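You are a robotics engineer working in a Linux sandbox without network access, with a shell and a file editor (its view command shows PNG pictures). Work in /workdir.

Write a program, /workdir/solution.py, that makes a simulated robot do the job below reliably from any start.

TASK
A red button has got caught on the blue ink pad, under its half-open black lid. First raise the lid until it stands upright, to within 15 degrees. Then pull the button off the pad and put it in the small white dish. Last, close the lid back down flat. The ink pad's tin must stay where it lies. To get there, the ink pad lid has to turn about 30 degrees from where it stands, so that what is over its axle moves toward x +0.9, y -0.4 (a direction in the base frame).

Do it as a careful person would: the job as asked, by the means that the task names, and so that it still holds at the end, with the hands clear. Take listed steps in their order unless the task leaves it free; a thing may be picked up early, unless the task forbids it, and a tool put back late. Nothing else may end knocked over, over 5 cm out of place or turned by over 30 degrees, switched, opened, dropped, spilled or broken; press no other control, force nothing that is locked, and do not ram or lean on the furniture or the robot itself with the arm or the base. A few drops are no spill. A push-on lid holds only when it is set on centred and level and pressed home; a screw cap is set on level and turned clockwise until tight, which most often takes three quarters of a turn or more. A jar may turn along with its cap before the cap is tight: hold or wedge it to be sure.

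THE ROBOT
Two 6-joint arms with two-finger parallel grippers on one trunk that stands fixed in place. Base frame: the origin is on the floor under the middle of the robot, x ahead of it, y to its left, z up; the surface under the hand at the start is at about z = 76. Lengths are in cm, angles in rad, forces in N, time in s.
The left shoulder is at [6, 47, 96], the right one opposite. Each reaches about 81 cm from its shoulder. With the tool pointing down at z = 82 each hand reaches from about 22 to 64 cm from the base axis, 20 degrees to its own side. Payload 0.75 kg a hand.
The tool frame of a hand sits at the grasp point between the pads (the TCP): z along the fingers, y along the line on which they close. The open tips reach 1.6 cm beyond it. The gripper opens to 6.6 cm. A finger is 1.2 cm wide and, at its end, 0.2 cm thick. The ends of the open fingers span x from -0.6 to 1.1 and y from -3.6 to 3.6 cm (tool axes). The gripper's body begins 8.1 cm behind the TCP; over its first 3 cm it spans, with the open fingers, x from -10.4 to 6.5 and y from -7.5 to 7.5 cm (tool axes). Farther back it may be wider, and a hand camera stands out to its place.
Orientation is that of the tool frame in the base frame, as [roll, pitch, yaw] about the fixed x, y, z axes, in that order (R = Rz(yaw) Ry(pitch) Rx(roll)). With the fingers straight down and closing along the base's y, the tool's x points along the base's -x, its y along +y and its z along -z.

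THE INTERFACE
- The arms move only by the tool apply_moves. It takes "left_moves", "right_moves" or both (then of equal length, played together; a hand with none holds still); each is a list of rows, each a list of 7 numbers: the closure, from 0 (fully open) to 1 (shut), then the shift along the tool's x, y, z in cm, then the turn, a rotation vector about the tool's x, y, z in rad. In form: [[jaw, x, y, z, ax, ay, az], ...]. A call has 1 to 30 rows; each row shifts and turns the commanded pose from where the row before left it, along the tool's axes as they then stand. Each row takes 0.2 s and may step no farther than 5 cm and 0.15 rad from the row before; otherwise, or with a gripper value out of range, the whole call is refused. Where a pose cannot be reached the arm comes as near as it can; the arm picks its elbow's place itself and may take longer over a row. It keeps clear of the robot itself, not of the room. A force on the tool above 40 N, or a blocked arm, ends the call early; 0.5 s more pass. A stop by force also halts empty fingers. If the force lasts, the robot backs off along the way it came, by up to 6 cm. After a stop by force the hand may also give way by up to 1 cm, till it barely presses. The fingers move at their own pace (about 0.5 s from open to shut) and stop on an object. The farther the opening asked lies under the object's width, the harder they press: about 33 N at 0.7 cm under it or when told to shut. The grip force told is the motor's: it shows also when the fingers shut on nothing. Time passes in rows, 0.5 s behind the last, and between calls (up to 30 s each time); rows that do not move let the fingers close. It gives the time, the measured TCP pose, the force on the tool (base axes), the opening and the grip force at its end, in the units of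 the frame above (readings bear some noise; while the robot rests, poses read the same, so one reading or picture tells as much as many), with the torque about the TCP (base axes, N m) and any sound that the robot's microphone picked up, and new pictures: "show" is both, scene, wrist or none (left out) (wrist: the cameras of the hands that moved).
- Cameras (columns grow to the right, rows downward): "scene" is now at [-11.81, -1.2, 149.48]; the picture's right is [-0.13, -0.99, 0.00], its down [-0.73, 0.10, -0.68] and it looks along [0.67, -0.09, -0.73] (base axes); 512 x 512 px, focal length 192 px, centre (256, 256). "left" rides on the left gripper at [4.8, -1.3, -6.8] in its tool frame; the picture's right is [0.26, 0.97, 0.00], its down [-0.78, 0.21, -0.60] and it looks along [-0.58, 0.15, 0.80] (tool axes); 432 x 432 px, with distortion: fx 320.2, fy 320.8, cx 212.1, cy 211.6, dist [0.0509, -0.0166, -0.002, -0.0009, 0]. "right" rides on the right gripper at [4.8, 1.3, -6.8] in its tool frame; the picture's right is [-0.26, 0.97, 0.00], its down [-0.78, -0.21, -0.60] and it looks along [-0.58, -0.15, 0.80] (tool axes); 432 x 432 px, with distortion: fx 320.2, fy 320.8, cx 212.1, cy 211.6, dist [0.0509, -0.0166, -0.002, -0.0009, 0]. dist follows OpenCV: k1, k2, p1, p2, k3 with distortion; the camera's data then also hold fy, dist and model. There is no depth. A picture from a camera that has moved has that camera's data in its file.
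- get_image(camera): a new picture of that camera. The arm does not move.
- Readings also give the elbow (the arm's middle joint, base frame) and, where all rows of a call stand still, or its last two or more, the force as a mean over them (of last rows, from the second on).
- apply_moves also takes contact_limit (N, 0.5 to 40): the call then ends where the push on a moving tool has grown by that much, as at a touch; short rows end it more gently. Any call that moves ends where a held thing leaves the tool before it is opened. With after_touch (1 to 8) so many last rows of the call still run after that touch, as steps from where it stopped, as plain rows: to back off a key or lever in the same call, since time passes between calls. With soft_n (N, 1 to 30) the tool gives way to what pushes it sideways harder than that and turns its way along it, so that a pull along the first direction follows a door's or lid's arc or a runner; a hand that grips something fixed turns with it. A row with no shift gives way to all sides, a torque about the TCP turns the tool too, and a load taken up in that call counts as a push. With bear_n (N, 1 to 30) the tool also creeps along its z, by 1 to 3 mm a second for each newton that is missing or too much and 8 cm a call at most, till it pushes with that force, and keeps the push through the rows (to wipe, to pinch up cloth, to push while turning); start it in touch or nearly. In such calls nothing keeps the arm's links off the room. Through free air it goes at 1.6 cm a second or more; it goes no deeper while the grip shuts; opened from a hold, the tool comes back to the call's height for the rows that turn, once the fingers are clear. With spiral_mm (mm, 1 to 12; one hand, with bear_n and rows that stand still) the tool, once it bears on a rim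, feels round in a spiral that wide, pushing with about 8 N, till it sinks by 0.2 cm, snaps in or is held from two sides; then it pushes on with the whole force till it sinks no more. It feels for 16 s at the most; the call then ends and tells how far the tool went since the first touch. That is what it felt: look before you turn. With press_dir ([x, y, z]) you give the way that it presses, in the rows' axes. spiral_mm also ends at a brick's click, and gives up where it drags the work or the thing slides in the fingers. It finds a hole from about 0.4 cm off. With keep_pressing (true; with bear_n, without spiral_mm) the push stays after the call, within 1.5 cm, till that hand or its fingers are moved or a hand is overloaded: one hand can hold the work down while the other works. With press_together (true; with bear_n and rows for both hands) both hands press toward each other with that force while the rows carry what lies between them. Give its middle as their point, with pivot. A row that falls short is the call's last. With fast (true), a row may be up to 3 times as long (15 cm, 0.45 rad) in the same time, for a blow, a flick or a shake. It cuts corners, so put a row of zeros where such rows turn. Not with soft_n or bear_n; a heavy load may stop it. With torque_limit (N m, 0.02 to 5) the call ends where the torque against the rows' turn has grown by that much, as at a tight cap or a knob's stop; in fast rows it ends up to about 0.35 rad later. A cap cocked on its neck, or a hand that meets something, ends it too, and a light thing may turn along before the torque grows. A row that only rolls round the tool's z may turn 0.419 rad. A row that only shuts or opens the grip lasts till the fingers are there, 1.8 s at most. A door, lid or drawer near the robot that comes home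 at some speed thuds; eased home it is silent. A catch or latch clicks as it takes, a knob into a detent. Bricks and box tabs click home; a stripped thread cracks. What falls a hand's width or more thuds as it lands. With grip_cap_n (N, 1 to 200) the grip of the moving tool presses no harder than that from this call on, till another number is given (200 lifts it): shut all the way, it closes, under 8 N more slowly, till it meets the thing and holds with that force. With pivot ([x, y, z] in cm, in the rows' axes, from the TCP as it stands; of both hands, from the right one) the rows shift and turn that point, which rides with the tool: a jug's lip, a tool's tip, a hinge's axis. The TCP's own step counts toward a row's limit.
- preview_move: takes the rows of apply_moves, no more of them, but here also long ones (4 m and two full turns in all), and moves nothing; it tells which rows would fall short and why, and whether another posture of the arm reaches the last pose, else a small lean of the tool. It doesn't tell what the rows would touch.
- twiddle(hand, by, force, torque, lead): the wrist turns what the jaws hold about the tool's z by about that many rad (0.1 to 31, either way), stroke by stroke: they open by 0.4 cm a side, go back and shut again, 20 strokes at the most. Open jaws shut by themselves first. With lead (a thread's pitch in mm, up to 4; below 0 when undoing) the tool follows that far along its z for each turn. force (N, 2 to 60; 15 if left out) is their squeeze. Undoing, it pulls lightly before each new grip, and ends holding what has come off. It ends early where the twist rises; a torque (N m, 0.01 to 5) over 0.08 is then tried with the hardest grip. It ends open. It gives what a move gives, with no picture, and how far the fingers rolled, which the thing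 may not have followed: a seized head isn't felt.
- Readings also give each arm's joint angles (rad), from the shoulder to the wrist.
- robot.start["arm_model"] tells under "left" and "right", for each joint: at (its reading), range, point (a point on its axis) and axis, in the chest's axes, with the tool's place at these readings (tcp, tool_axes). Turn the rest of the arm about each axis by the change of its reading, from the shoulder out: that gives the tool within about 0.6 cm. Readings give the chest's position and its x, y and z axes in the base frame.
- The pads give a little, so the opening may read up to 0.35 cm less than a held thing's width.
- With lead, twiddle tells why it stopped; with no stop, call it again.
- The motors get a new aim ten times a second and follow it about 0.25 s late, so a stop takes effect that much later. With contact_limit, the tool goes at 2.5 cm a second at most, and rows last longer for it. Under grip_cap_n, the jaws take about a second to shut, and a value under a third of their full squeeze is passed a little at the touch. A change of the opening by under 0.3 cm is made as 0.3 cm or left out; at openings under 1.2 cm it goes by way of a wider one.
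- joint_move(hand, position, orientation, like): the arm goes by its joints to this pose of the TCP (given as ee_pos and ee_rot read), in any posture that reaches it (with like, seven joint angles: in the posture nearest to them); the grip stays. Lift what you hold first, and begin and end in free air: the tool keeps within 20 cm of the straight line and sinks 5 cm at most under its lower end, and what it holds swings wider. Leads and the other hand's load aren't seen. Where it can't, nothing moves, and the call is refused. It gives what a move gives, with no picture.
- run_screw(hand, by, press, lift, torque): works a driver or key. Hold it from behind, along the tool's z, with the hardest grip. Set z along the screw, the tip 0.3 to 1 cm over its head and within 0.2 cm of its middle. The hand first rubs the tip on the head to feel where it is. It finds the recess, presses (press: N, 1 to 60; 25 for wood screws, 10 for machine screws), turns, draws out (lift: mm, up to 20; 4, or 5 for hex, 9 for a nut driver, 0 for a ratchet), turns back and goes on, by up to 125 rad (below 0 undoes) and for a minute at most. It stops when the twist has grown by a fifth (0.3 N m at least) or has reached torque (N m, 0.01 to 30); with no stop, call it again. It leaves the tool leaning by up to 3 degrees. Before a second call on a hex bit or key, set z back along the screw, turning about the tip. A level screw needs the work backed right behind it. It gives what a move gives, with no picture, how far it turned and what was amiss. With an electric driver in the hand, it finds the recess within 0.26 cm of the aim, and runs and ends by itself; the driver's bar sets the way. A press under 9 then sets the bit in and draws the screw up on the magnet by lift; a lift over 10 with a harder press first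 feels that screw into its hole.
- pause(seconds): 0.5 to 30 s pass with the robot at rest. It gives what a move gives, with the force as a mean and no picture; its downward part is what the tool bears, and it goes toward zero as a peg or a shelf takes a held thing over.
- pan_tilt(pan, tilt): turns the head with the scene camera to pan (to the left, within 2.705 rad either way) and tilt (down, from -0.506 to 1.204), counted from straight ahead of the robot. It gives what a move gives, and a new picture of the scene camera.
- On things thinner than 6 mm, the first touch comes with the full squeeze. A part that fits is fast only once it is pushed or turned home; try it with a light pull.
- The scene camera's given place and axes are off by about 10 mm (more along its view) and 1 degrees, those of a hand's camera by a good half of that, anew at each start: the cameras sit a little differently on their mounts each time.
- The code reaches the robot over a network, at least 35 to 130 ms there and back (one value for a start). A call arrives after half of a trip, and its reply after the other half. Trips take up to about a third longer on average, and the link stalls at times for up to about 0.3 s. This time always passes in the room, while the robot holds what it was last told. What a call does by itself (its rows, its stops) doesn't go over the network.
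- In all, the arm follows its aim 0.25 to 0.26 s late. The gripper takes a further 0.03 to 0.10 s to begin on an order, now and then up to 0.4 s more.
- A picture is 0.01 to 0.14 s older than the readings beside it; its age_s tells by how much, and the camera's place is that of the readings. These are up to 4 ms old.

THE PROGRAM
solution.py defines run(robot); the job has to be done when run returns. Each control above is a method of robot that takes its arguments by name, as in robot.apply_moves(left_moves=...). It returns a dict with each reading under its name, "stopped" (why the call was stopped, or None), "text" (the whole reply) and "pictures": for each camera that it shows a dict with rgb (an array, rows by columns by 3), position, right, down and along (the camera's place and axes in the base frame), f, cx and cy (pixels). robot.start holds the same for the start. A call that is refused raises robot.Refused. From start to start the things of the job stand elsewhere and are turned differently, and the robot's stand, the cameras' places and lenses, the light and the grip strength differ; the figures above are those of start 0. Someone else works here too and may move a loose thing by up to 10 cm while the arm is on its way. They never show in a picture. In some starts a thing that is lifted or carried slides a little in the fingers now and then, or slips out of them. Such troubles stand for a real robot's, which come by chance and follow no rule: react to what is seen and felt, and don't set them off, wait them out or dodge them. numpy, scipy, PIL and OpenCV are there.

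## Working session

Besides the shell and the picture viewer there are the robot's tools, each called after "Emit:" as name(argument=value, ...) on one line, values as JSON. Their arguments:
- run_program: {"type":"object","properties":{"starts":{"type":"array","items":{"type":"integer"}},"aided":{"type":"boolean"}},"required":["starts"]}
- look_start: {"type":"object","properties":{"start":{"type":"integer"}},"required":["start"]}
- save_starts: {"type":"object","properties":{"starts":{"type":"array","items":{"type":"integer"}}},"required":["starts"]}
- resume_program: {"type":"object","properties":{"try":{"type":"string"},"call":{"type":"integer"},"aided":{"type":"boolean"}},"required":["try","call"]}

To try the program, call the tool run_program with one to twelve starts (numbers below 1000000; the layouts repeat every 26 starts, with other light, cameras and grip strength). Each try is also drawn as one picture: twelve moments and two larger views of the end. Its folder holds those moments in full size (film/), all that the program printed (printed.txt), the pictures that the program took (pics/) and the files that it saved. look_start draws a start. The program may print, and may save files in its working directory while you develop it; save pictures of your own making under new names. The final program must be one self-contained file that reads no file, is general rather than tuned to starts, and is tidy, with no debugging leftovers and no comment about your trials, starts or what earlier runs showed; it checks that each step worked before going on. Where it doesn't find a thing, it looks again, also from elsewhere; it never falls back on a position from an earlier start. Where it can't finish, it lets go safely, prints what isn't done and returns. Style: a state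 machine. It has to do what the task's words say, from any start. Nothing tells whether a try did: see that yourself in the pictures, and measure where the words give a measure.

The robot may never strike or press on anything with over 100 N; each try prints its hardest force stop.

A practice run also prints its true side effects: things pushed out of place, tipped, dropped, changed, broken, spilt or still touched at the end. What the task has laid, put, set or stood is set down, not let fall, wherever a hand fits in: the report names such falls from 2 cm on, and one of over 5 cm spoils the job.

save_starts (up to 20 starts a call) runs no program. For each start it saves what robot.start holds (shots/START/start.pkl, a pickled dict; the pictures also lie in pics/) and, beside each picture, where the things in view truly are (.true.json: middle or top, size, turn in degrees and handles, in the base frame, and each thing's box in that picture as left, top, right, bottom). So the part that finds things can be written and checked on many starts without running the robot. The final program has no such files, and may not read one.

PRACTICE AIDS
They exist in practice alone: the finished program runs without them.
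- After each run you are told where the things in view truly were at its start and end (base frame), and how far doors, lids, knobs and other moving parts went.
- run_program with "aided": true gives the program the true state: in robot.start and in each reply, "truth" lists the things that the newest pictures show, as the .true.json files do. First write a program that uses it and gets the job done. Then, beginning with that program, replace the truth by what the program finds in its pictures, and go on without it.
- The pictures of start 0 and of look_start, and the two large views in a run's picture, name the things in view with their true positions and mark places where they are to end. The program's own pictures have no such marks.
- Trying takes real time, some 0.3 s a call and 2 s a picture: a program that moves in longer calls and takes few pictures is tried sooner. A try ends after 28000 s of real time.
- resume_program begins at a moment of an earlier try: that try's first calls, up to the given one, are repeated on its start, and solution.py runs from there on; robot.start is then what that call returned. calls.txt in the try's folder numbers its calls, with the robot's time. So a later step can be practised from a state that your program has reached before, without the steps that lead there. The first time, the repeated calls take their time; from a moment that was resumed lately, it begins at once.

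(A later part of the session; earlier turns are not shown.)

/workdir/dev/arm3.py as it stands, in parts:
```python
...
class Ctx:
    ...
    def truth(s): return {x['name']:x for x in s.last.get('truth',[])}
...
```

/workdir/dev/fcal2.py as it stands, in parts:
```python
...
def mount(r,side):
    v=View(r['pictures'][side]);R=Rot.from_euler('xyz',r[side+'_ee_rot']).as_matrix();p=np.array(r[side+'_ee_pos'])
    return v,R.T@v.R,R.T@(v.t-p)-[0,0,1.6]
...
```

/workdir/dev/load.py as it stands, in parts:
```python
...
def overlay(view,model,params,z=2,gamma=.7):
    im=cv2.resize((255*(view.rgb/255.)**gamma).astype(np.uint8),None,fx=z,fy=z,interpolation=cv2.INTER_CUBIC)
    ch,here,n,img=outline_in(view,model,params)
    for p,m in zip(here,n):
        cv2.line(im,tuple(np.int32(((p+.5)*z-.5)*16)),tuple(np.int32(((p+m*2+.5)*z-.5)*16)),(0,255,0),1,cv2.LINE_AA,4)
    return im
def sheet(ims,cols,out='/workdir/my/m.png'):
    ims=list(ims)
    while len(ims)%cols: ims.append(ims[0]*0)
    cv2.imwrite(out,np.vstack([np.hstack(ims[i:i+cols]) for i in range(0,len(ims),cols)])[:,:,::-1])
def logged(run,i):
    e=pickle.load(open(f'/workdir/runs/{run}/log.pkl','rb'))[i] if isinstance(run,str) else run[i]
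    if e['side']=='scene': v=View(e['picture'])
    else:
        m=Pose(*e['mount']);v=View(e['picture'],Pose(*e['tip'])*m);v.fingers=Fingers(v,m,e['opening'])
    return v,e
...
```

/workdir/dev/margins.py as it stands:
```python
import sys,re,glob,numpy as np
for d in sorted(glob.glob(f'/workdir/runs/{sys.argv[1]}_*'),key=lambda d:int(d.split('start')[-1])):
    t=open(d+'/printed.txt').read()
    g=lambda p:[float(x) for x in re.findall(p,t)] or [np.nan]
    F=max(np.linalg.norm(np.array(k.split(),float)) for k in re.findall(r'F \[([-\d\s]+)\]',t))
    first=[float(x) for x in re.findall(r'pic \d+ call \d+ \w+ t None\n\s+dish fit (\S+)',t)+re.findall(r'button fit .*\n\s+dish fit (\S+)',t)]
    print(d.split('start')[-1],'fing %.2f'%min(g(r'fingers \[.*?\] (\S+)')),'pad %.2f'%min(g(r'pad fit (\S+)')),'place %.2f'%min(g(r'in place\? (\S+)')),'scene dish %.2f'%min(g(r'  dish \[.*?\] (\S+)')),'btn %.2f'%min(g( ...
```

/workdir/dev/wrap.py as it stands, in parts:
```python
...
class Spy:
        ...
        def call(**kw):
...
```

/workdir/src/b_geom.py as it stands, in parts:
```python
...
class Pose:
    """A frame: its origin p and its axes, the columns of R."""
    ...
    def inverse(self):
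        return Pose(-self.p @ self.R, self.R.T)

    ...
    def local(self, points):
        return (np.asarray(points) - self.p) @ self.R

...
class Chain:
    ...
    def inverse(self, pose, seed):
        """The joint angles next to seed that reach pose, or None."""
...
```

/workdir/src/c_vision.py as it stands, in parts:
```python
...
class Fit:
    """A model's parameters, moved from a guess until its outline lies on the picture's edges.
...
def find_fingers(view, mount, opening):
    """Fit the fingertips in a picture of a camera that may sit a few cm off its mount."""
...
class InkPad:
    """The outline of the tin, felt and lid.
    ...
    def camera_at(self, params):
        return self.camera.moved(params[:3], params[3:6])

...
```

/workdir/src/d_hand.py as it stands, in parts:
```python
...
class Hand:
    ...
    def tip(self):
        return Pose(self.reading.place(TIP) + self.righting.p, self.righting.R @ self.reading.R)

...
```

Emit:
run_program(starts=[200,201,202,203,204,205,206,207,208,209,210,211], aided=true)

```text
start 200: the program ran to its end; ended at 121 s after 67 calls; force stops 0; side effects: none; picture: runs/018_start200/film.png
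truly, at the start (base frame, cm): ink pad lid middle [42.6, -11.0, 80.3], turned to 59.7 degrees (shut 0.0, open 180.0); button middle [38.2, -10.8, 77.4], turned 87.0 degrees; bead dish top [49.5, 6.3, 77.0], turned -90.0 degrees; ink pad middle [40.5, -10.0, 76.6], turned -115.0 degrees; white bead dish middle [49.5, 6.3, 77.8], turned -90.0 degrees
truly, at the end (base frame, cm): ink pad lid middle [40.4, -10.2, 77.4], turned to -0.0 degrees (shut 0.0, open 180.0); bead dish top [49.5, 6.3, 77.0], turned -90.0 degrees; coral floss skein middle [49.5, 31.2, 76.7], turned -92.0 degrees; ink pad middle [40.4, -10.2, 76.6], turned -115.0 degrees; teal floss skein middle [51.9, 31.0, 76.7], turned -89.0 degrees; yellow floss skein middle [54.3, 30.8, 76.7], turned -90.0 degrees; floss tray middle [54.5, 31.0, 77.1], turned -90.0 degrees; white bead dish middle [49.5, 6.3, 77.8], turned -90.0 degrees; tailor's chalk middle [56.2, -49.4, 76.3], turned -55.0 degrees; small hoop inner ring middle [55.0, 50.5, 76.5], turned -90.0 degrees; small hoop outer ring middle [55.7, 50.5, 76.5], turned -90.0 degrees; small findings box lid middle [60.1, -14.9, 78.1], turned 137.0 degrees; small findings box middle [60.1, -14.9, 77.3], turned 137.0 degrees
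truly, parts that move: ink pad lid turns from 0 (shut) to 180 (open) degrees: 59.7 at the start, -0 to 95 on the way, -0 at the end; seed bead organiser lid turns from 0 (shut) to 180 (open) degrees: -0 at the start, -0 to -0 on the way, -0 at the end; cut bead organiser lid turns from 0 (shut) to 180 (open) degrees: -0 at the start, -0 to -0 on the way, -0 at the end

start 201: the program ran to its end; ended at 124 s after 67 calls; force stops 0; side effects: none; picture: runs/018_start201/film.png
truly, at the start (base frame, cm): ink pad lid middle [42.6, -11.0, 80.3], turned to 59.7 degrees (shut 0.0, open 180.0); button middle [38.2, -13.2, 77.4], turned -3.0 degrees; bead dish top [49.5, 6.3, 77.0], turned -90.0 degrees; ink pad middle [40.5, -10.0, 76.6], turned -115.0 degrees; white bead dish middle [49.5, 6.3, 77.8], turned -90.0 degrees; tailor's chalk middle [56.2, -49.3, 76.3], turned -55.0 degrees; cut bead organiser lid middle [69.7, -27.3, 78.6], turned to -0.0 degrees (shut 0.0, open 180.0); cut bead organiser middle [69.8, -27.2, 77.5], turned 137.0 degrees; black felt sheet middle [67.4, -14.8, 76.4], turned -90.0 degrees; grid mat middle [70.8, -15.0, 76.1], turned -90.0 degrees; seed bead organiser lid middle [67.8, -6.0, 78.6], turned to -0.0 degrees (shut 0.0, open 180.0); coral floss skein middle [49.5, 31.2, 76.7], turned -92.0 degrees; seed bead organiser middle [67.9, -6.0, 77.5], turned 47.0 degrees; lilac floss skein middle [72.9, -12.5, 77.4], turned -91.0 degrees; magenta floss skein middle [72.1, -11.4, 77.2], turned -90.0 degrees
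truly, at the end (base frame, cm): ink pad lid middle [40.4, -10.2, 77.4], turned to -0.0 degrees (shut 0.0, open 180.0); bead dish top [49.5, 6.3, 77.0], turned -90.0 degrees; coral floss skein middle [49.5, 31.2, 76.7], turned -92.0 degrees; ink pad middle [40.4, -10.3, 76.6], turned -114.0 degrees; teal floss skein middle [51.9, 31.0, 76.7], turned -89.0 degrees; yellow floss skein middle [54.3, 30.8, 76.7], turned -90.0 degrees; floss tray middle [54.5, 31.0, 77.1], turned -90.0 degrees; white bead dish middle [49.5, 6.3, 77.8], turned -90.0 degrees; small hoop inner ring middle [55.0, 50.5, 76.5], turned -90.0 degrees; small hoop outer ring middle [55.7, 50.5, 76.5], turned -90.0 degrees; tailor's chalk middle [56.2, -49.3, 76.3], turned -55.0 degrees; small findings box lid middle [60.1, -14.8, 78.1], turned 137.0 degrees; small findings box middle [60.1, -14.8, 77.3], turned 137.0 degrees
truly, parts that move: ink pad lid turns from 0 (shut) to 180 (open) degrees: 59.7 at the start, -0 to 94.4 on the way, -0 at the end; cut bead organiser lid turns from 0 (shut) to 180 (open) degrees: -0 at the start, -0 to -0 on the way, -0 at the end; seed bead organiser lid turns from 0 (shut) to 180 (open) degrees: -0 at the start, -0 to -0 on the way, -0 at the end

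start 202: the program ran to its end; ended at 121 s after 68 calls; force stops 0; side effects: none; picture: runs/018_start202/film.png
truly, at the start (base frame, cm): ink pad lid middle [42.6, -1.0, 80.3], turned to 59.7 degrees (shut 0.0, open 180.0); button middle [40.4, 0.2, 77.4], turned 86.0 degrees; bead dish top [49.5, 16.3, 77.0], turned -90.0 degrees; ink pad middle [40.5, 0.0, 76.6], turned -115.0 degrees; white bead dish middle [49.5, 16.3, 77.8], turned -90.0 degrees; small findings box lid middle [60.1, -4.8, 78.1], turned 137.0 degrees; small findings box middle [60.1, -4.8, 77.3], turned 137.0 degrees; coral floss skein middle [49.5, 41.2, 76.7], turned -92.0 degrees; teal floss skein middle [51.9, 41.0, 76.7], turned -89.0 degrees; yellow floss skein middle [54.3, 40.8, 76.7], turned -90.0 degrees; floss tray middle [54.5, 41.0, 77.1], turned -90.0 degrees; black felt sheet middle [67.4, -4.8, 76.4], turned -90.0 degrees; cut bead organiser lid middle [69.7, -17.3, 78.6], turned to -0.0 degrees (shut 0.0, open 180.0)
truly, at the end (base frame, cm): ink pad lid middle [40.5, -0.1, 77.4], turned to -0.0 degrees (shut 0.0, open 180.0); bead dish top [49.7, 16.5, 77.0], turned -90.0 degrees; coral floss skein middle [49.5, 41.2, 76.7], turned -92.0 degrees; white bead dish middle [49.7, 16.5, 77.8], turned -90.0 degrees; teal floss skein middle [51.9, 41.0, 76.7], turned -89.0 degrees; yellow floss skein middle [54.3, 40.8, 76.7], turned -90.0 degrees; floss tray middle [54.5, 41.0, 77.1], turned -90.0 degrees; tailor's chalk middle [56.2, -39.3, 76.3], turned -55.0 degrees; ink pad middle [40.5, -0.1, 76.6], turned -115.0 degrees
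truly, parts that move: ink pad lid turns from 0 (shut) to 180 (open) degrees: 59.7 at the start, -0 to 96.7 on the way, -0 at the end; cut bead organiser lid turns from 0 (shut) to 180 (open) degrees: -0 at the start, -0 to -0 on the way, -0 at the end; seed bead organiser lid turns from 0 (shut) to 180 (open) degrees: -0 at the start, -0 to -0 on the way, -0 at the end

start 203: the program ran to its end; ended at 124 s after 72 calls; force stops 0; side effects: none; picture: runs/018_start203/film.png
truly, at the start (base frame, cm): ink pad lid middle [42.6, -16.0, 80.3], turned to 59.7 degrees (shut 0.0, open 180.0); button middle [37.2, -17.5, 77.4], turned 173.0 degrees; bead dish top [49.5, 1.3, 77.0], turned -90.0 degrees; white bead dish middle [49.5, 1.3, 77.8], turned -90.0 degrees; ink pad middle [40.5, -15.0, 76.6], turned -115.0 degrees; coral floss skein middle [49.5, 26.2, 76.7], turned -92.0 degrees; teal floss skein middle [51.9, 26.0, 76.7], turned -89.0 degrees; small findings box lid middle [60.1, -19.8, 78.1], turned 137.0 degrees; yellow floss skein middle [54.3, 25.8, 76.7], turned -90.0 degrees; floss tray middle [54.5, 26.0, 77.1], turned -90.0 degrees; tailor's chalk middle [56.2, -54.3, 76.3], turned -55.0 degrees; small findings box middle [60.1, -19.8, 77.3], turned 137.0 degrees
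truly, at the end (base frame, cm): ink pad lid middle [40.4, -15.1, 77.4], turned to -0.0 degrees (shut 0.0, open 180.0); bead dish top [49.5, 1.3, 77.0], turned -90.0 degrees; ink pad middle [40.5, -15.1, 76.6], turned -115.0 degrees; coral floss skein middle [49.5, 26.2, 76.7], turned -92.0 degrees; teal floss skein middle [51.9, 26.0, 76.7], turned -89.0 degrees; yellow floss skein middle [54.3, 25.8, 76.7], turned -90.0 degrees; floss tray middle [54.5, 26.0, 77.1], turned -90.0 degrees; small hoop inner ring middle [55.0, 45.5, 76.5], turned -90.0 degrees; small hoop outer ring middle [55.7, 45.5, 76.5], turned -90.0 degrees; small findings box lid middle [60.1, -19.8, 78.1], turned 137.0 degrees; small findings box middle [60.1, -19.8, 77.3], turned 137.0 degrees; white bead dish middle [49.5, 1.3, 77.8], turned -90.0 degrees; tailor's chalk middle [56.2, -54.3, 76.3], turned -55.0 degrees; small hoop thumbscrew middle [61.1, 46.5, 76.5], turned to 0.0 degrees (shut 0.0, open 1440.0)
truly, parts that move: ink pad lid turns from 0 (shut) to 180 (open) degrees: 59.7 at the start, -0 to 101.4 on the way, -0 at the end; small hoop thumbscrew turns from 0 (shut) to 1440 (open) degrees: 0 at the start, 0 to 0 on the way, 0 at the end; seed bead organiser lid turns from 0 (shut) to 180 (open) degrees: -0 at the start, -0 to -0 on the way, -0 at the end; cut bead organiser lid turns from 0 (shut) to 180 (open) degrees: -0 at the start, -0 to -0 on the way, -0 at the end

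start 204: the program ran to its end; ended at 129 s after 71 calls; force stops 0; side effects: none; picture: runs/018_start204/film.png
truly, at the start (base frame, cm): ink pad lid middle [42.6, -11.0, 80.3], turned to 59.7 degrees (shut 0.0, open 180.0); button middle [39.7, -13.4, 77.4], turned -117.0 degrees; bead dish top [49.5, 6.3, 77.0], turned -90.0 degrees; ink pad middle [40.5, -10.0, 76.6], turned -115.0 degrees; white bead dish middle [49.5, 6.3, 77.8], turned -90.0 degrees; small findings box lid middle [60.1, -14.9, 78.1], turned 137.0 degrees
truly, at the end (base frame, cm): ink pad lid middle [40.6, -9.9, 77.4], turned to -0.0 degrees (shut 0.0, open 180.0); bead dish top [49.4, 6.3, 77.0], turned -88.0 degrees; coral floss skein middle [49.5, 31.2, 76.7], turned -92.0 degrees; ink pad middle [40.6, -9.9, 76.6], turned -115.0 degrees; teal floss skein middle [51.9, 31.0, 76.7], turned -89.0 degrees; yellow floss skein middle [54.3, 30.8, 76.7], turned -90.0 degrees; floss tray middle [54.5, 31.0, 77.1], turned -90.0 degrees; white bead dish middle [49.4, 6.3, 77.8], turned -88.0 degrees; small hoop inner ring middle [55.0, 50.5, 76.5], turned -90.0 degrees; small hoop outer ring middle [55.7, 50.5, 76.5], turned -90.0 degrees; tailor's chalk middle [56.2, -49.4, 76.3], turned -55.0 degrees; small findings box lid middle [60.1, -14.9, 78.1], turned 137.0 degrees; small findings box middle [60.1, -14.9, 77.3], turned 137.0 degrees
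truly, parts that move: ink pad lid turns from 0 (shut) to 180 (open) degrees: 59.7 at the start, -0 to 95 on the way, -0 at the end; seed bead organiser lid turns from 0 (shut) to 180 (open) degrees: -0 at the start, -0 to -0 on the way, -0 at the end; cut bead organiser lid turns from 0 (shut) to 180 (open) degrees: -0 at the start, -0 to -0 on the way, -0 at the end

start 205: the program ran to its end; ended at 146 s after 77 calls; force stops 0; side effects: none; picture: runs/018_start205/film.png
truly, at the start (base frame, cm): ink pad lid middle [42.6, -16.0, 80.3], turned to 59.7 degrees (shut 0.0, open 180.0); button middle [40.7, -11.8, 77.4], turned 161.0 degrees; bead dish top [49.5, 1.3, 77.0], turned -90.0 degrees; ink pad middle [40.5, -15.0, 76.6], turned -115.0 degrees; white bead dish middle [49.5, 1.3, 77.8], turned -90.0 degrees; small findings box lid middle [60.1, -19.8, 78.1], turned 137.0 degrees; small findings box middle [60.1, -19.8, 77.3], turned 137.0 degrees; black felt sheet middle [67.4, -19.8, 76.4], turned -90.0 degrees; coral floss skein middle [49.5, 26.2, 76.7], turned -92.0 degrees; cut bead organiser lid middle [69.7, -32.3, 78.6], turned to -0.0 degrees (shut 0.0, open 180.0); seed bead organiser lid middle [67.8, -11.0, 78.6], turned to -0.0 degrees (shut 0.0, open 180.0); teal floss skein middle [51.9, 26.0, 76.7], turned -89.0 degrees; cut bead organiser middle [69.8, -32.2, 77.5], turned 137.0 degrees; seed bead organiser middle [67.9, -11.0, 77.5], turned 47.0 degrees; yellow floss skein middle [54.3, 25.8, 76.7], turned -90.0 degrees; grid mat middle [70.8, -20.0, 76.1], turned -90.0 degrees
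truly, at the end (base frame, cm): ink pad lid middle [40.7, -14.7, 77.4], turned to -0.0 degrees (shut 0.0, open 180.0); bead dish top [49.5, 1.3, 77.0], turned -90.0 degrees; ink pad middle [40.7, -14.7, 76.6], turned -115.0 degrees; coral floss skein middle [49.5, 26.2, 76.7], turned -92.0 degrees; teal floss skein middle [51.9, 26.0, 76.7], turned -89.0 degrees; yellow floss skein middle [54.3, 25.8, 76.7], turned -90.0 degrees; floss tray middle [54.5, 26.0, 77.1], turned -90.0 degrees; small hoop inner ring middle [55.0, 45.5, 76.5], turned -90.0 degrees; small hoop outer ring middle [55.7, 45.5, 76.5], turned -90.0 degrees; small findings box lid middle [60.1, -19.8, 78.1], turned 137.0 degrees; small findings box middle [60.1, -19.8, 77.3], turned 137.0 degrees; white bead dish middle [49.5, 1.3, 77.8], turned -90.0 degrees; small hoop thumbscrew middle [61.1, 46.5, 76.5], turned to 0.0 degrees (shut 0.0, open 1440.0); tailor's chalk middle [56.2, -54.3, 76.3], turned -55.0 degrees
truly, parts that move: ink pad lid turns from 0 (shut) to 180 (open) degrees: 59.7 at the start, -0 to 92.7 on the way, -0 at the end; cut bead organiser lid turns from 0 (shut) to 180 (open) degrees: -0 at the start, -0 to -0 on the way, -0 at the end; seed bead organiser lid turns from 0 (shut) to 180 (open) degrees: -0 at the start, -0 to -0 on the way, -0 at the end; small hoop thumbscrew turns from 0 (shut) to 1440 (open) degrees: 0 at the start, 0 to 0 on the way, 0 at the end

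start 206: the program ran to its end; ended at 129 s after 71 calls; force stops 0; side effects: none; picture: runs/018_start206/film.png
truly, at the start (base frame, cm): ink pad lid middle [42.6, -11.0, 80.3], turned to 59.7 degrees (shut 0.0, open 180.0); button middle [41.8, -8.8, 77.4], turned -104.0 degrees; bead dish top [49.5, 6.3, 77.0], turned -90.0 degrees; ink pad middle [40.5, -10.0, 76.6], turned -115.0 degrees; white bead dish middle [49.5, 6.3, 77.8], turned -90.0 degrees; small findings box lid middle [60.1, -14.9, 78.1], turned 137.0 degrees; small findings box middle [60.1, -14.9, 77.3], turned 137.0 degrees
truly, at the end (base frame, cm): ink pad lid middle [40.5, -10.0, 77.4], turned to -0.0 degrees (shut 0.0, open 180.0); bead dish top [49.3, 6.4, 77.0], turned -92.0 degrees; coral floss skein middle [49.5, 31.2, 76.7], turned -92.0 degrees; ink pad middle [40.5, -10.0, 76.6], turned -115.0 degrees; teal floss skein middle [51.9, 31.0, 76.7], turned -89.0 degrees; yellow floss skein middle [54.3, 30.8, 76.7], turned -90.0 degrees; floss tray middle [54.5, 31.0, 77.1], turned -90.0 degrees; white bead dish middle [49.3, 6.4, 77.8], turned -92.0 degrees; small hoop inner ring middle [55.0, 50.5, 76.5], turned -90.0 degrees; small hoop outer ring middle [55.7, 50.5, 76.5], turned -90.0 degrees; tailor's chalk middle [56.2, -49.4, 76.3], turned -55.0 degrees; small findings box lid middle [60.1, -14.9, 78.1], turned 137.0 degrees; small findings box middle [60.1, -14.9, 77.3], turned 137.0 degrees
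truly, parts that move: ink pad lid turns from 0 (shut) to 180 (open) degrees: 59.7 at the start, -0 to 95.3 on the way, -0 at the end; seed bead organiser lid turns from 0 (shut) to 180 (open) degrees: -0 at the start, -0 to -0 on the way, -0 at the end; cut bead organiser lid turns from 0 (shut) to 180 (open) degrees: -0 at the start, -0 to -0 on the way, -0 at the end

start 207: the program ran to its end; ended at 136 s after 77 calls; force stops 0; side effects: none; picture: runs/018_start207/film.png
truly, at the start (base frame, cm): ink pad lid middle [42.6, -11.0, 80.3], turned to 59.7 degrees (shut 0.0, open 180.0); button middle [41.0, -10.6, 77.4], turned 4.0 degrees; bead dish top [49.5, 6.3, 77.0], turned -90.0 degrees; white bead dish middle [49.5, 6.3, 77.8], turned -90.0 degrees; ink pad middle [40.5, -10.0, 76.6], turned -115.0 degrees; small findings box lid middle [60.1, -14.8, 78.1], turned 137.0 degrees; small findings box middle [60.1, -14.8, 77.3], turned 137.0 degrees; coral floss skein middle [49.5, 31.2, 76.7], turned -92.0 degrees; teal floss skein middle [51.9, 31.0, 76.7], turned -89.0 degrees
truly, at the end (base frame, cm): ink pad lid middle [40.5, -10.0, 77.4], turned to -0.0 degrees (shut 0.0, open 180.0); button middle [50.0, 6.6, 77.2], turned 91.0 degrees; bead dish top [49.5, 6.3, 77.0], turned -90.0 degrees; coral floss skein middle [49.5, 31.2, 76.7], turned -92.0 degrees; teal floss skein middle [51.9, 31.0, 76.7], turned -89.0 degrees; yellow floss skein middle [54.3, 30.8, 76.7], turned -90.0 degrees; floss tray middle [54.5, 31.0, 77.1], turned -90.0 degrees; white bead dish middle [49.5, 6.3, 77.8], turned -90.0 degrees; tailor's chalk middle [56.2, -49.3, 76.3], turned -55.0 degrees; small hoop outer ring middle [55.7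, 50.5, 76.5], turned -90.0 degrees; small findings box lid middle [60.1, -14.8, 78.1], turned 137.0 degrees; small findings box middle [60.1, -14.8, 77.3], turned 137.0 degrees
truly, parts that move: ink pad lid turns from 0 (shut) to 180 (open) degrees: 59.7 at the start, -0 to 95.6 on the way, -0 at the end; seed bead organiser lid turns from 0 (shut) to 180 (open) degrees: -0 at the start, -0 to -0 on the way, -0 at the end; cut bead organiser lid turns from 0 (shut) to 180 (open) degrees: -0 at the start, -0 to -0 on the way, -0 at the end; light box power button slides from 0 (shut) to 2 (open) mm: -0 at the start, -0 to -0 on the way, -0 at the end

start 208: the program ran to its end; ended at 126 s after 72 calls; force stops 0; side effects: none; picture: runs/018_start208/film.png
truly, at the start (base frame, cm): ink pad lid middle [42.6, -11.0, 80.3], turned to 59.7 degrees (shut 0.0, open 180.0); button middle [38.3, -10.4, 77.4], turned 10.0 degrees; bead dish top [49.5, 6.3, 77.0], turned -90.0 degrees; ink pad middle [40.5, -10.0, 76.6], turned -115.0 degrees; white bead dish middle [49.5, 6.3, 77.8], turned -90.0 degrees; small findings box lid middle [60.1, -14.8, 78.1], turned 137.0 degrees; small findings box middle [60.1, -14.8, 77.3], turned 137.0 degrees
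truly, at the end (base frame, cm): ink pad lid middle [40.5, -10.0, 77.4], turned to -0.0 degrees (shut 0.0, open 180.0); bead dish top [49.4, 6.3, 77.0], turned -89.0 degrees; coral floss skein middle [49.5, 31.2, 76.7], turned -92.0 degrees; ink pad middle [40.5, -10.0, 76.6], turned -115.0 degrees; teal floss skein middle [51.9, 31.0, 76.7], turned -89.0 degrees; yellow floss skein middle [54.3, 30.8, 76.7], turned -90.0 degrees; floss tray middle [54.5, 31.0, 77.1], turned -90.0 degrees; white bead dish middle [49.4, 6.3, 77.8], turned -89.0 degrees; small hoop inner ring middle [55.0, 50.5, 76.5], turned -90.0 degrees; small hoop outer ring middle [55.7, 50.5, 76.5], turned -90.0 degrees; tailor's chalk middle [56.2, -49.3, 76.3], turned -55.0 degrees; small findings box lid middle [60.1, -14.8, 78.1], turned 137.0 degrees; small findings box middle [60.1, -14.8, 77.3], turned 137.0 degrees
truly, parts that move: ink pad lid turns from 0 (shut) to 180 (open) degrees: 59.7 at the start, -0 to 92.9 on the way, -0 at the end; seed bead organiser lid turns from 0 (shut) to 180 (open) degrees: -0 at the start, -0 to -0 on the way, -0 at the end; cut bead organiser lid turns from 0 (shut) to 180 (open) degrees: -0 at the start, -0 to -0 on the way, -0 at the end

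start 209: the program ran to its end; ended at 130 s after 72 calls; force stops 0; side effects: none; picture: runs/018_start209/film.png
truly, at the start (base frame, cm): ink pad lid middle [42.6, -11.0, 80.3], turned to 59.7 degrees (shut 0.0, open 180.0); button middle [39.3, -13.4, 77.4], turned -126.0 degrees; bead dish top [49.5, 6.3, 77.0], turned -90.0 degrees; ink pad middle [40.5, -10.0, 76.6], turned -115.0 degrees; white bead dish middle [49.5, 6.3, 77.8], turned -90.0 degrees; coral floss skein middle [49.5, 31.2, 76.7], turned -92.0 degrees; teal floss skein middle [51.9, 31.0, 76.7], turned -89.0 degrees; small findings box lid middle [60.1, -14.8, 78.1], turned 137.0 degrees
truly, at the end (base frame, cm): ink pad lid middle [40.5, -10.0, 77.4], turned to -0.0 degrees (shut 0.0, open 180.0); bead dish top [49.5, 6.3, 77.0], turned -90.0 degrees; coral floss skein middle [49.5, 31.2, 76.7], turned -92.0 degrees; teal floss skein middle [51.9, 31.0, 76.7], turned -89.0 degrees; yellow floss skein middle [54.3, 30.8, 76.7], turned -90.0 degrees; floss tray middle [54.5, 31.0, 77.1], turned -90.0 degrees; white bead dish middle [49.5, 6.3, 77.8], turned -90.0 degrees; small hoop inner ring middle [55.0, 50.5, 76.5], turned -90.0 degrees; small hoop outer ring middle [55.7, 50.5, 76.5], turned -90.0 degrees; tailor's chalk middle [56.2, -49.3, 76.3], turned -55.0 degrees; small findings box lid middle [60.1, -14.8, 78.1], turned 137.0 degrees; small findings box middle [60.1, -14.8, 77.3], turned 137.0 degrees
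truly, parts that move: ink pad lid turns from 0 (shut) to 180 (open) degrees: 59.7 at the start, -0 to 96.9 on the way, -0 at the end; seed bead organiser lid turns from 0 (shut) to 180 (open) degrees: -0 at the start, -0 to -0 on the way, -0 at the end; cut bead organiser lid turns from 0 (shut) to 180 (open) degrees: -0 at the start, -0 to -0 on the way, -0 at the end

start 210: the program ran to its end; ended at 123 s after 67 calls; force stops 0; side effects: none; picture: runs/018_start210/film.png
truly, at the start (base frame, cm): ink pad lid middle [42.6, -6.0, 80.3], turned to 59.7 degrees (shut 0.0, open 180.0); button middle [40.8, -3.8, 77.4], turned 101.0 degrees; bead dish top [49.5, 11.3, 77.0], turned -90.0 degrees; ink pad middle [40.5, -5.0, 76.6], turned -115.0 degrees; white bead dish middle [49.5, 11.3, 77.8], turned -90.0 degrees
truly, at the end (base frame, cm): ink pad lid middle [40.6, -5.3, 77.4], turned to -0.0 degrees (shut 0.0, open 180.0); button middle [49.2, 11.7, 77.2], turned 77.0 degrees; bead dish top [49.6, 11.3, 77.0], turned -90.0 degrees; coral floss skein middle [49.5, 36.2, 76.7], turned -92.0 degrees; teal floss skein middle [51.9, 36.0, 76.7], turned -89.0 degrees; yellow floss skein middle [54.3, 35.8, 76.7], turned -90.0 degrees; floss tray middle [54.5, 36.0, 77.1], turned -90.0 degrees; ink pad middle [40.6, -5.3, 76.6], turned -114.0 degrees; white bead dish middle [49.6, 11.3, 77.8], turned -90.0 degrees; tailor's chalk middle [56.2, -44.4, 76.3], turned -55.0 degrees; small hoop outer ring middle [55.7, 55.5, 76.5], turned -90.0 degrees; small findings box lid middle [60.1, -9.9, 78.1], turned 137.0 degrees
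truly, parts that move: ink pad lid turns from 0 (shut) to 180 (open) degrees: 59.7 at the start, -0 to 94.7 on the way, -0 at the end; seed bead organiser lid turns from 0 (shut) to 180 (open) degrees: -0 at the start, -0 to -0 on the way, -0 at the end; cut bead organiser lid turns from 0 (shut) to 180 (open) degrees: -0 at the start, -0 to -0 on the way, -0 at the end

start 211: the program ran to its end; ended at 124 s after 69 calls; force stops 0; side effects: none; picture: runs/018_start211/film.png
truly, at the start (base frame, cm): ink pad lid middle [42.6, -11.0, 80.3], turned to 59.7 degrees (shut 0.0, open 180.0); button middle [38.7, -11.1, 77.4], turned 167.0 degrees; bead dish top [49.5, 6.3, 77.0], turned -90.0 degrees; white bead dish middle [49.5, 6.3, 77.8], turned -90.0 degrees; ink pad middle [40.5, -10.0, 76.6], turned -115.0 degrees; coral floss skein middle [49.5, 31.2, 76.7], turned -92.0 degrees; teal floss skein middle [51.9, 31.0, 76.7], turned -89.0 degrees; yellow floss skein middle [54.3, 30.8, 76.7], turned -90.0 degrees; floss tray middle [54.5, 31.0, 77.1], turned -90.0 degrees; small findings box lid middle [60.1, -14.9, 78.1], turned 137.0 degrees
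truly, at the end (base frame, cm): ink pad lid middle [40.5, -10.1, 77.4], turned to -0.0 degrees (shut 0.0, open 180.0); bead dish top [49.5, 6.3, 77.0], turned -90.0 degrees; coral floss skein middle [49.5, 31.2, 76.7], turned -92.0 degrees; teal floss skein middle [51.9, 31.0, 76.7], turned -89.0 degrees; yellow floss skein middle [54.3, 30.8, 76.7], turned -90.0 degrees; floss tray middle [54.5, 31.0, 77.1], turned -90.0 degrees; white bead dish middle [49.5, 6.3, 77.8], turned -90.0 degrees; small hoop inner ring middle [55.0, 50.5, 76.5], turned -90.0 degrees; small hoop outer ring middle [55.7, 50.5, 76.5], turned -90.0 degrees; tailor's chalk middle [56.2, -49.4, 76.3], turned -55.0 degrees; small findings box lid middle [60.1, -14.9, 78.1], turned 137.0 degrees; small findings box middle [60.1, -14.9, 77.3], turned 137.0 degrees
truly, parts that move: ink pad lid turns from 0 (shut) to 180 (open) degrees: 59.7 at the start, -0 to 92.3 on the way, -0 at the end; seed bead organiser lid turns from 0 (shut) to 180 (open) degrees: -0 at the start, -0 to -0 on the way, -0 at the end; cut bead organiser lid turns from 0 (shut) to 180 (open) degrees: -0 at the start, -0 to -0 on the way, -0 at the end
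```

```bash
cd /workdir && python3 dev/sum.py 018; python3 dev/margins.py 018; grep "truth ink pad lid\|^==\|pad fit" runs/018_start203/printed.txt | cut -c1-120
```

```text
200: .. grasp carry set_down find_button .. | y-10 tin 0.0/0.2 lid 94.7/95.0/-0.0 dish 0.0 btn [ 0.2  0.3 -0.6] pics 15
      r 0.0 dz 0.10 [-0.05  0.09  0.  ] 2.08
201: .. grasp carry set_down find_button .. | y-10 tin 0.0/0.3 lid 94.1/94.4/-0.0 dish 0.0 btn [ 0.2  0.2 -0.6] pics 15
      r 0.0 dz 0.12 [ 0.04  0.02 -0.04] 2.05
202: .. grasp carry set_down find_button .. | y0 tin 0.0/0.1 lid 96.4/96.7/-0.0 dish 0.3 btn [-0.6  0.2 -0.6] pics 15
      l 9.0 dz 0.09 [ 0.22 -0.05  0.03] 2.04
203: .. grasp carry set_down find_button .. | y-15 tin 0.0/0.1 lid 100.9/101.4/-0.0 dish 0.0 btn [ 0.3  0.1 -0.6] pics 17
      r 0.0 dz 0.12 [ 0.05 -0.02 -0.02] 2.05
204: .. grasp carry set_down find_button .. | y-10 tin 0.0/0.1 lid 94.6/95.0/-0.0 dish 0.1 btn [ 0.3  0.2 -0.6] pics 16
      r 6.0 dz 0.04 [ 0.18  0.   -0.07] 2.06
205: .. grasp carry find_dish carry set_down find_button .. | y-15 tin 0.0/0.4 lid 92.5/92.7/-0.0 dish 0.0 btn [-0.1  0.4 -0.6] pics 18
      r 0.0 dz 0.09 [-0.06  0.09 -0.1 ] 2.06
206: .. grasp carry set_down find_button .. | y-10 tin 0.0/0.0 lid 95.1/95.3/-0.0 dish 0.2 btn [ 0.1  0.2 -0.6] pics 15
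      r 3.0 dz 0.09 [-0.03  0.12 -0.03] 2.06
207: .. grasp carry set_down find_button .. | y-10 tin 0.0/0.0 lid 95.3/95.6/-0.0 dish 0.0 btn [ 0.5  0.3 -0.6] pics 19
      r 6.0 dz 0.09 [0.17 0.24 0.01] 2.05
208: .. grasp carry set_down find_button .. | y-10 tin 0.0/0.0 lid 92.7/92.9/-0.0 dish 0.1 btn [ 0.   0.2 -0.6] pics 17
      r 0.0 dz 0.16 [0.09 0.06 0.  ] 2.07
209: .. grasp carry set_down find_button .. | y-10 tin 0.0/0.0 lid 96.6/96.9/-0.0 dish 0.0 btn [ 0.4  0.6 -0.6] pics 15
      r 0.0 dz -0.01 [ 0.04 -0.06 -0.14] 2.05
210: .. grasp carry carry set_down find_button .. | y-5 tin 0.0/0.3 lid 94.4/94.7/-0.0 dish 0.1 btn [-0.4  0.4 -0.6] pics 16
      l 21.0 dz 0.07 [ 0.39 -0.27  0.1 ] 2.06
211: .. grasp carry set_down find_button .. | y-10 tin 0.0/0.1 lid 92.2/92.3/-0.0 dish 0.0 btn [ 0.3  0.2 -0.6] pics 15
      r 0.0 dz 0.08 [ 0.17  0.1  -0.08] 2.07
200 fing 0.91 pad 0.90 place 0.90 scene dish 0.45 btn 0.96 dish [0.96] F 28
201 fing 1.00 pad 0.88 place 0.93 scene dish 0.56 btn 0.89 dish [0.82, 0.84] F 28
202 fing 1.00 pad 0.91 place 0.92 scene dish 0.28 btn 1.00 dish [0.94, 0.94] F 29
203 fing 0.67 pad 0.89 place 0.71 scene dish 0.54 btn 1.00 dish [0.78, 0.89] F 23
204 fing 1.00 pad 0.89 place 0.82 scene dish 0.35 btn 0.97 dish [0.64, 0.83] F 31
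205 fing 0.90 pad 0.90 place 0.90 scene dish 0.32 btn 0.91 dish [0.7, 0.57, 0.67, 0.82] F 26
206 fing 0.94 pad 0.87 place 0.91 scene dish 0.46 btn 1.00 dish [0.82, 0.91] F 27
207 fing 0.83 pad 0.91 place 0.91 scene dish 0.31 btn 0.83 dish [0.68, 0.99] F 27
208 fing 0.83 pad 0.87 place 0.90 scene dish 0.35 btn 0.96 dish [0.6, 0.85] F 28
209 fing 1.00 pad 0.88 place 0.90 scene dish 0.29 btn 0.96 dish [0.64, 0.73] F 29
210 fing 1.00 pad 0.88 place 0.92 scene dish 0.37 btn 1.00 dish [0.71, 0.97] F 29
211 fing 1.00 pad 0.90 place 0.92 scene dish 0.48 btn 0.99 dish [0.74, 0.9] F 25
== calibrate
   ## truth ink pad lid [42.6, -16.0, 80.3] None None 59.7
== find_pad
      pad fit 1.0 241 [ 2.85 -1.92  0.31] [-3.53  1.67 -1.82 59.19]
== raise_lid
   ## truth ink pad lid [42.7, -16.0, 80.4] None None 61.3
   ## truth ink pad lid [45.1, -17.2, 80.3] None None 100.9
      pad fit 0.91 311 [ 0.07  0.11 -0.17] [-0.6  -0.31  0.08 99.69]
== raise_lid
== find_dish
== grasp
      pad fit 0.89 211 [-0.39 -0.17 -0.92] [ 0.31 -2.05  0.06 95.43]
   ## truth ink pad lid [45.1, -17.2, 80.3] None None 101.0
   ## truth ink pad lid [45.0, -17.3, 80.3] None None 101.2
   ## truth ink pad lid [45.0, -17.3, 80.3] None None 101.3
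   ## truth ink pad lid [45.0, -17.3, 80.3] None None 101.4
== carry
== set_down
== find_button
== close_lid
      pad fit 0.91 312 [0.25 0.33 0.89] [-0.15  2.04  0.08 99.99]
   ## truth ink pad lid [40.4, -15.1, 77.4] None None -0.0
== close_lid
      pad fit 0.99 154 [0.4  0.08 0.05] [-0.19  0.53 -0.41 -0.1 ]
== withdraw
```

```bash
cd /workdir && sed -n '1,/== find_dish/p' runs/018_start203/printed.txt | cut -c1-150 | grep -v "truth button\|truth white\|truth ink pad \["; sed -n '/== grasp/,/== carry/p' runs/018_start203/printed.txt | grep "pad \|button fit" | cut -c1-150; cat > dev/t14.py <<'E'
exec(open('/workdir/dev/load.py').read())
import sys
L=pickle.load(open(f'/workdir/runs/{sys.argv[1]}/log.pkl','rb')); ims=[]
for i in map(int,sys.argv[2:]):
    v,e=logged(L,i); v.fingers=None
    f=find_fingers(v,Pose(*e['mount']),e['opening']); print(f.params,f.support)
    ims.append(overlay(v,f.model,f.params,z=1.5,gamma=.6))
sheet(ims,2)
E
python3 dev/t14.py 018_start203 0 1 2 3
```

```text
== calibrate
   ## truth ink pad lid [42.6, -16.0, 80.3] None None 59.7
        l 12 at [25.87 31.05 97.15] err [-0.13  0.05  0.15] [-1.  -0.4 -0.1] lag [-3 15 -3 10 -6 -8] ways [-1 -1  1  0  1 -1] open 6.61 F [12 -8  0]
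        r  7 at [ 25.93 -30.9   96.96] err [-0.07  0.1  -0.04] [-0.2 -0.3 -0.3] lag [  4 -10 -10  -5   5   9] ways [ 1  1  1  1 -1  1] open 6.61 F [ 1
    pic 0 call 5 left t None
      fingers [ 4.59 -1.46 -9.12] 1.0
    pic 1 call 6 right t None
      fingers [ 4.44  0.93 -8.6 ] 0.6666666666666666
        r  4 at [ 22.07 -30.98  91.18] err [0.07 0.02 0.18] [ 0.5 -0.4 -0.2] lag [ 0  0 -9 -2  3  5] ways [ 1  0  1  1 -1  1] open 6.61 F [5 1 5]
    pic 2 call 8 right t None
      fingers [ 4.45  0.93 -8.6 ] 0.6666666666666666
        r  5 at [ 24.15 -21.75  90.97] err [ 0.15 -0.05 -0.03] [-0.1  0.   0.2] lag [-2 -6  5 -5 -3  0] ways [ 1  1 -1  1  1  1] open 6.61 F [ -7 -10 
    pic 3 call 10 right t None
      fingers [ 4.45  0.93 -8.59] 0.6666666666666666
== find_pad
        r  5 at [ 25.92 -31.08  97.33] err [-0.08 -0.08  0.33] [ 0.4 -0.9  0.4] lag [ 7 14  9 -2 -6  5] ways [-1 -1 -1 -1  1 -1] open 6.61 F [ 0  3 -8
    pic 4 call 12 scene t 16.1
        r 10 at [ 32.65 -12.58  88.3 ] err [ 0.18 -0.02 -0.2 ] [-0.4  0.2 -0.4] lag [-3 -3 -1 -3 11  4] ways [ 1  1 -1 -1 -1  1] open 6.61 F [ -8 -12 
    pic 5 call 14 right t None
      pad fit 1.0 241 [ 2.85 -1.92  0.31] [-3.53  1.67 -1.82 59.19]
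      pad [ 40.3  -13.43  76.  ] -25.5 righting [0.   0.   0.27] [-2.42  3.06  0.  ]
      button fit 1.0 90 [ 37.06 -16.03  77.12] [-0.43 -0.28]
== raise_lid
        r  9 at [ 37.27 -12.32  80.93] err [-0.08 -0.29 -0.23] [-0.5  0.5  0.3] lag [ -6  -2 -12   1  10  -8] ways [ 1  1  1 -1 -1  1] open 6.61 F [2 
    pic 6 call 16 right t None
      in place? 0.7092198581560284
   ## truth ink pad lid [42.7, -16.0, 80.4] None None 61.3
        r  6 at [ 39.19 -12.75  81.23] err [0.03 0.13 0.08] [ 0.3 -0.2 -0.1] lag [ 3 -3  4 -1  7  4] ways [-1  1 -1 -1 -1 -1] open 6.61 F [ -8 -10   4
   ## truth ink pad lid [45.1, -17.2, 80.3] None None 100.9
        r 20 at [ 43.8  -14.87  82.7 ] err [0.03 0.22 0.01] [ 0.3 -0.1  0.1] lag [ 4 -1  0 -6  5  4] ways [-1  1 -1  1 -1 -1] open 6.61 F [-10 -10   2
        r  3 at [ 40.85 -14.08  82.25] err [-0.21 -0.28 -0.44] [-0.7  0.4 -0.3] lag [ -3  33 -12   1   3  -1] ways [ 1 -1  1 -1  1  1] open 6.61 F [10
        r  3 at [ 40.89 -14.04  87.44] err [ 0.04  0.04 -0.06] [-0.1 -0.1  0. ] lag [ 1 36  0 -7  4  5] ways [ 0 -1 -1  1  1 -1] open 6.61 F [ 0 -1 -9
        r  5 at [31.32 -9.11 88.69] err [0.04 0.03 0.19] [ 0.  -0.4  0.3] lag [ -1  32   0 -14   3   6] ways [ 1 -1 -1  1  1 -1] open 6.61 F [ 0 -2 -6
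    pic 7 call 22 right t None
      pad fit 0.91 311 [ 0.07  0.11 -0.17] [-0.6  -0.31  0.08 99.69]
      pad [ 40.18 -13.42  76.  ] -25.6 righting [0.   0.   0.13] [-3.1   3.04 -0.02]
== raise_lid
== find_dish
      pad fit 0.89 211 [-0.39 -0.17 -0.92] [ 0.31 -2.05  0.06 95.43]
      pad [ 40.31 -13.36  76.  ] -25.6 righting [ 0.    0.   -0.63] [-3.7   1.06 -0.09]
      button fit 1.0 90 [ 37.26 -16.06  76.8 ] [-0.68 -0.46]
      button fit 1.0 90 [ 37.23 -16.26  76.58] [-0.64 -0.37]
      button fit 1.0 90 [ 37.09 -16.18  76.55] [-1.22 -0.46]
   ## truth ink pad lid [45.1, -17.2, 80.3] None None 101.0
      button fit 1.0 90 [ 37.03 -16.15  76.56] [-1.7  -0.65]
   ## truth ink pad lid [45.0, -17.3, 80.3] None None 101.2
   ## truth ink pad [40.5, -15.1, 76.6] -115.0 0 None
   ## truth ink pad lid [45.0, -17.3, 80.3] None None 101.3
   ## truth ink pad lid [45.0, -17.3, 80.3] None None 101.4
[ 4.59 -1.46 -9.12] 1.0
[ 4.44  0.93 -8.6 ] 0.6666666666666666
[ 4.45  0.93 -8.6 ] 0.6666666666666666
[ 4.45  0.93 -8.59] 0.6666666666666666
```

View /workdir/my/m.png

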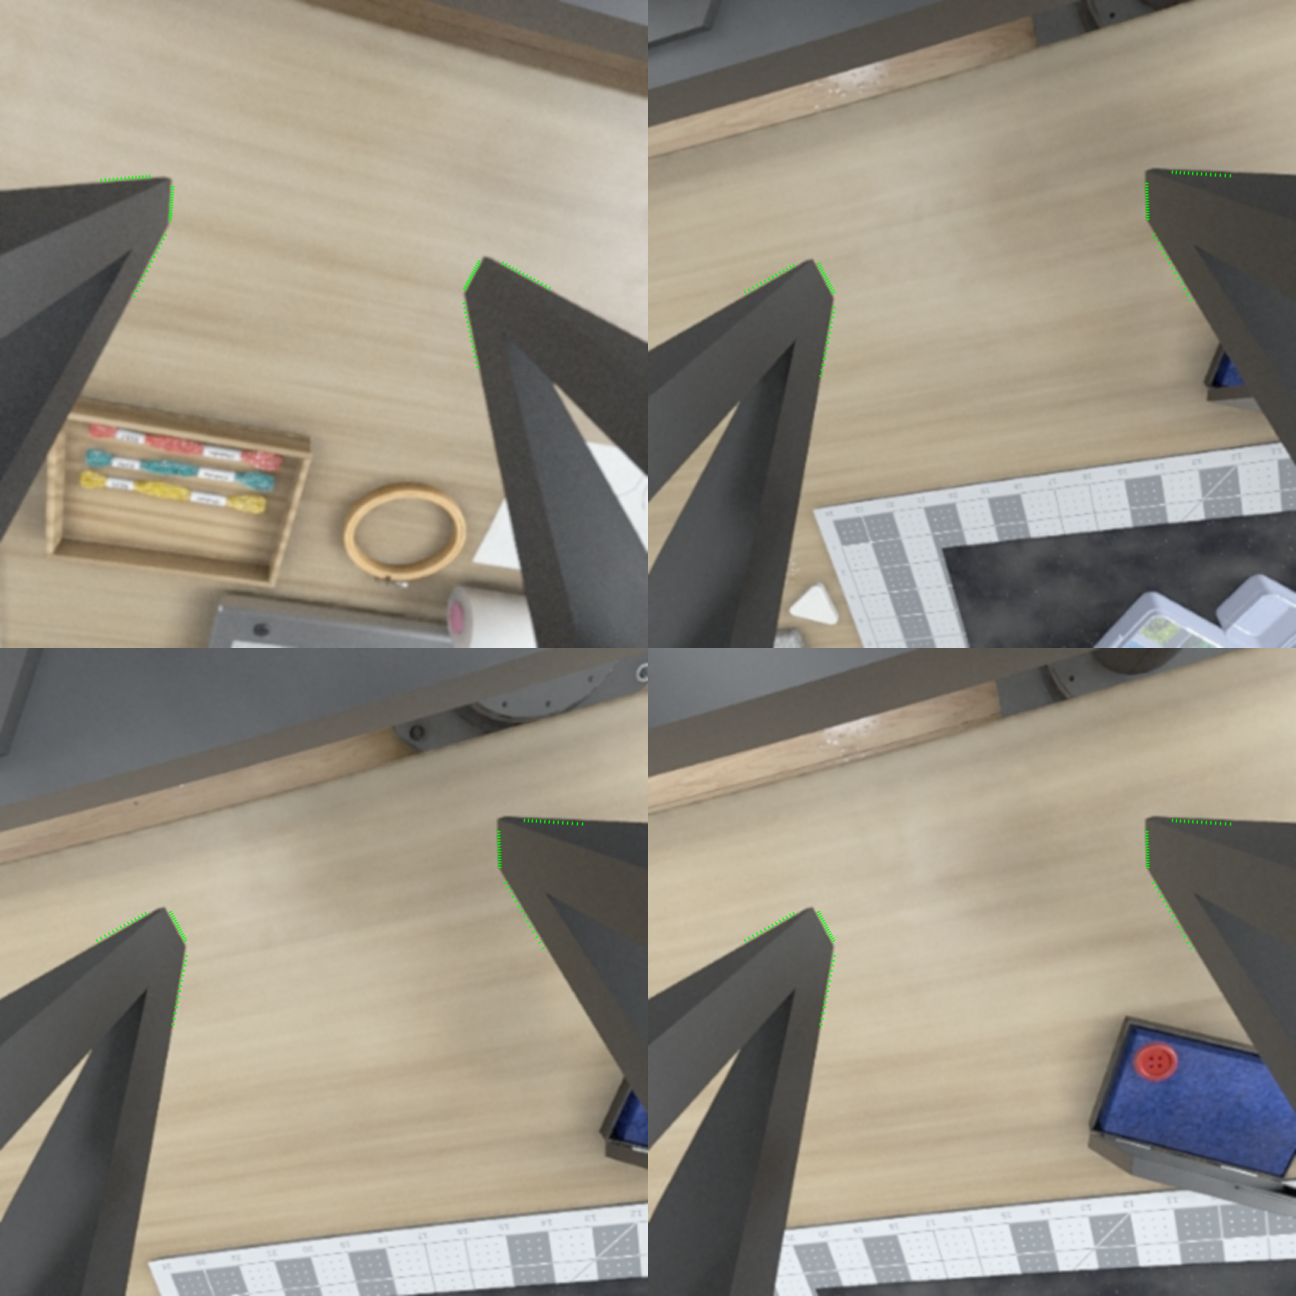

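```bash
cd /workdir && cat > dev/t15.py <<'E'
exec(open('/workdir/dev/load.py').read())
import re,os
rows=[]
for d in sorted(glob.glob('/workdir/runs/01[5-9]*/log.pkl')):
    run=d.split('/')[-2]; t=open(os.path.dirname(d)+'/printed.txt').read()
    ms=list(re.finditer(r'pic (\d+) call.*\n(?:.*truth.*\n)*\s+in place\? (\S+)',t)); m=ms[-1]
    v,e=logged(run,int(m[1])); pad=Pose(*e['pad'])
    lid=float(re.findall(r'truth ink pad lid \[.*?\] None None (\S+)',t.split('== grasp')[0])[-1])
    model=InkPad(v,pad); tip=Pose(*e['tip']); mount=Pose(*e['mount'])
    f=Fit(v,model,np.r_[np.zeros(6),e['lid']],[.6,.6,.6,.015,.015,.015,.01],(24,14,8,4,2,2))
    shift=(model.camera_at(f.params)*mount.inverse()).p-pad.local(tip.p)
    rows.append((lid,*shift)); print(run,m[2][:4],lid,'sup %.2f'%f.support,f.count,shift,np.degrees(f.params[3:6]))
r=np.array(rows); A=np.c_[np.ones(len(r)),r[:,1],r[:,3]]; c=np.linalg.lstsq(A,r[:,0],rcond=None)[0]; print(c,r[:,0].std(),(A@c-r[:,0]).std())
E
python3 dev/t15.py
```

```text
015_start109 0.85 93.9 sup 0.92 256 [0.1  0.44 0.12] [ 1.19 -0.81 -0.51]
015_start115 0.90 93.5 sup 0.92 254 [-0.21  0.23 -0.15] [0.29 0.03 0.84]
015_start116 0.82 94.4 sup 0.90 237 [ 0.15 -0.08  0.17] [-0.03 -0.78 -0.21]
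015_start120 0.89 95.2 sup 0.95 263 [ 0.11 -0.1  -0.19] [-0.09 -0.61 -0.2 ]
015_start126 0.90 93.9 sup 0.93 235 [ 0.09 -0.5  -0.12] [-1.13 -0.52 -0.21]
015_start127 0.91 92.6 sup 0.96 261 [-0.22 -0.48 -0.56] [-1.18  0.48  0.41]
016_start126 0.90 93.4 sup 0.92 236 [ 0.06 -0.48 -0.11] [-1.1  -0.54 -0.24]
016_start132 0.92 94.4 sup 0.93 249 [-0.12  0.32  0.03] [ 0.78 -0.19  1.18]
016_start137 0.90 93.1 sup 0.92 247 [-0.4   0.27  0.02] [0.37 0.07 1.15]
016_start143 0.89 95.1 sup 0.96 268 [-0.    0.57 -0.07] [ 1.42 -0.12  0.75]
017_start129 0.90 93.3 sup 0.96 262 [ 0.01 -0.07  0.04] [-0.23 -0.5   0.41]
017_start140 0.91 92.6 sup 0.94 267 [-0.39  0.19 -0.03] [ 0.17 -0.18  1.18]
017_start145 0.90 97.7 sup 0.96 248 [ 0.57 -0.07 -0.53] [-0.77 -0.84  2.02]
018_start200 0.89 94.7 sup 0.94 230 [ 0.14 -0.28 -0.14] [-0.65 -0.52 -0.51]
018_start201 0.92 94.1 sup 0.93 257 [-0.13 -0.03  0.08] [-0.26  0.2   0.83]
018_start202 0.91 96.4 sup 0.95 262 [ 0.21  0.2  -0.45] [-0.01 -0.81  0.81]
018_start203 0.70 100.9 sup 0.66 168 [ 0.57 -0.15  0.15] [-0.19 -0.58 -2.06]
018_start204 0.81 94.6 sup 0.91 237 [ 0.18 -0.8   0.01] [-1.37  0.07 -0.18]
018_start205 0.90 92.5 sup 0.96 259 [-0.35 -0.55 -0.65] [-1.08  0.45  0.8 ]
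018_start206 0.90 95.1 sup 0.93 252 [-0.04 -0.77 -0.62] [-1.96  0.43  0.38]
018_start207 0.90 95.3 sup 0.94 255 [ 0.04 -0.15  0.11] [-0.41 -0.17  0.  ]
018_start208 0.90 92.7 sup 0.92 245 [-0.44 -0.21 -0.16] [-0.84  0.43  1.24]
018_start209 0.90 96.6 sup 0.94 241 [ 0.44 -0.28 -0.28] [-0.43 -0.51 -0.84]
018_start210 0.92 94.4 sup 0.94 249 [-0.05  0.4   0.08] [ 1.14 -0.14  1.12]
018_start211 0.91 92.2 sup 0.95 267 [-0.24  0.32  0.26] [ 0.73 -0.68  0.98]
[94.47  5.95 -0.1 ] 1.8696480952307586 0.9643203269479371
```

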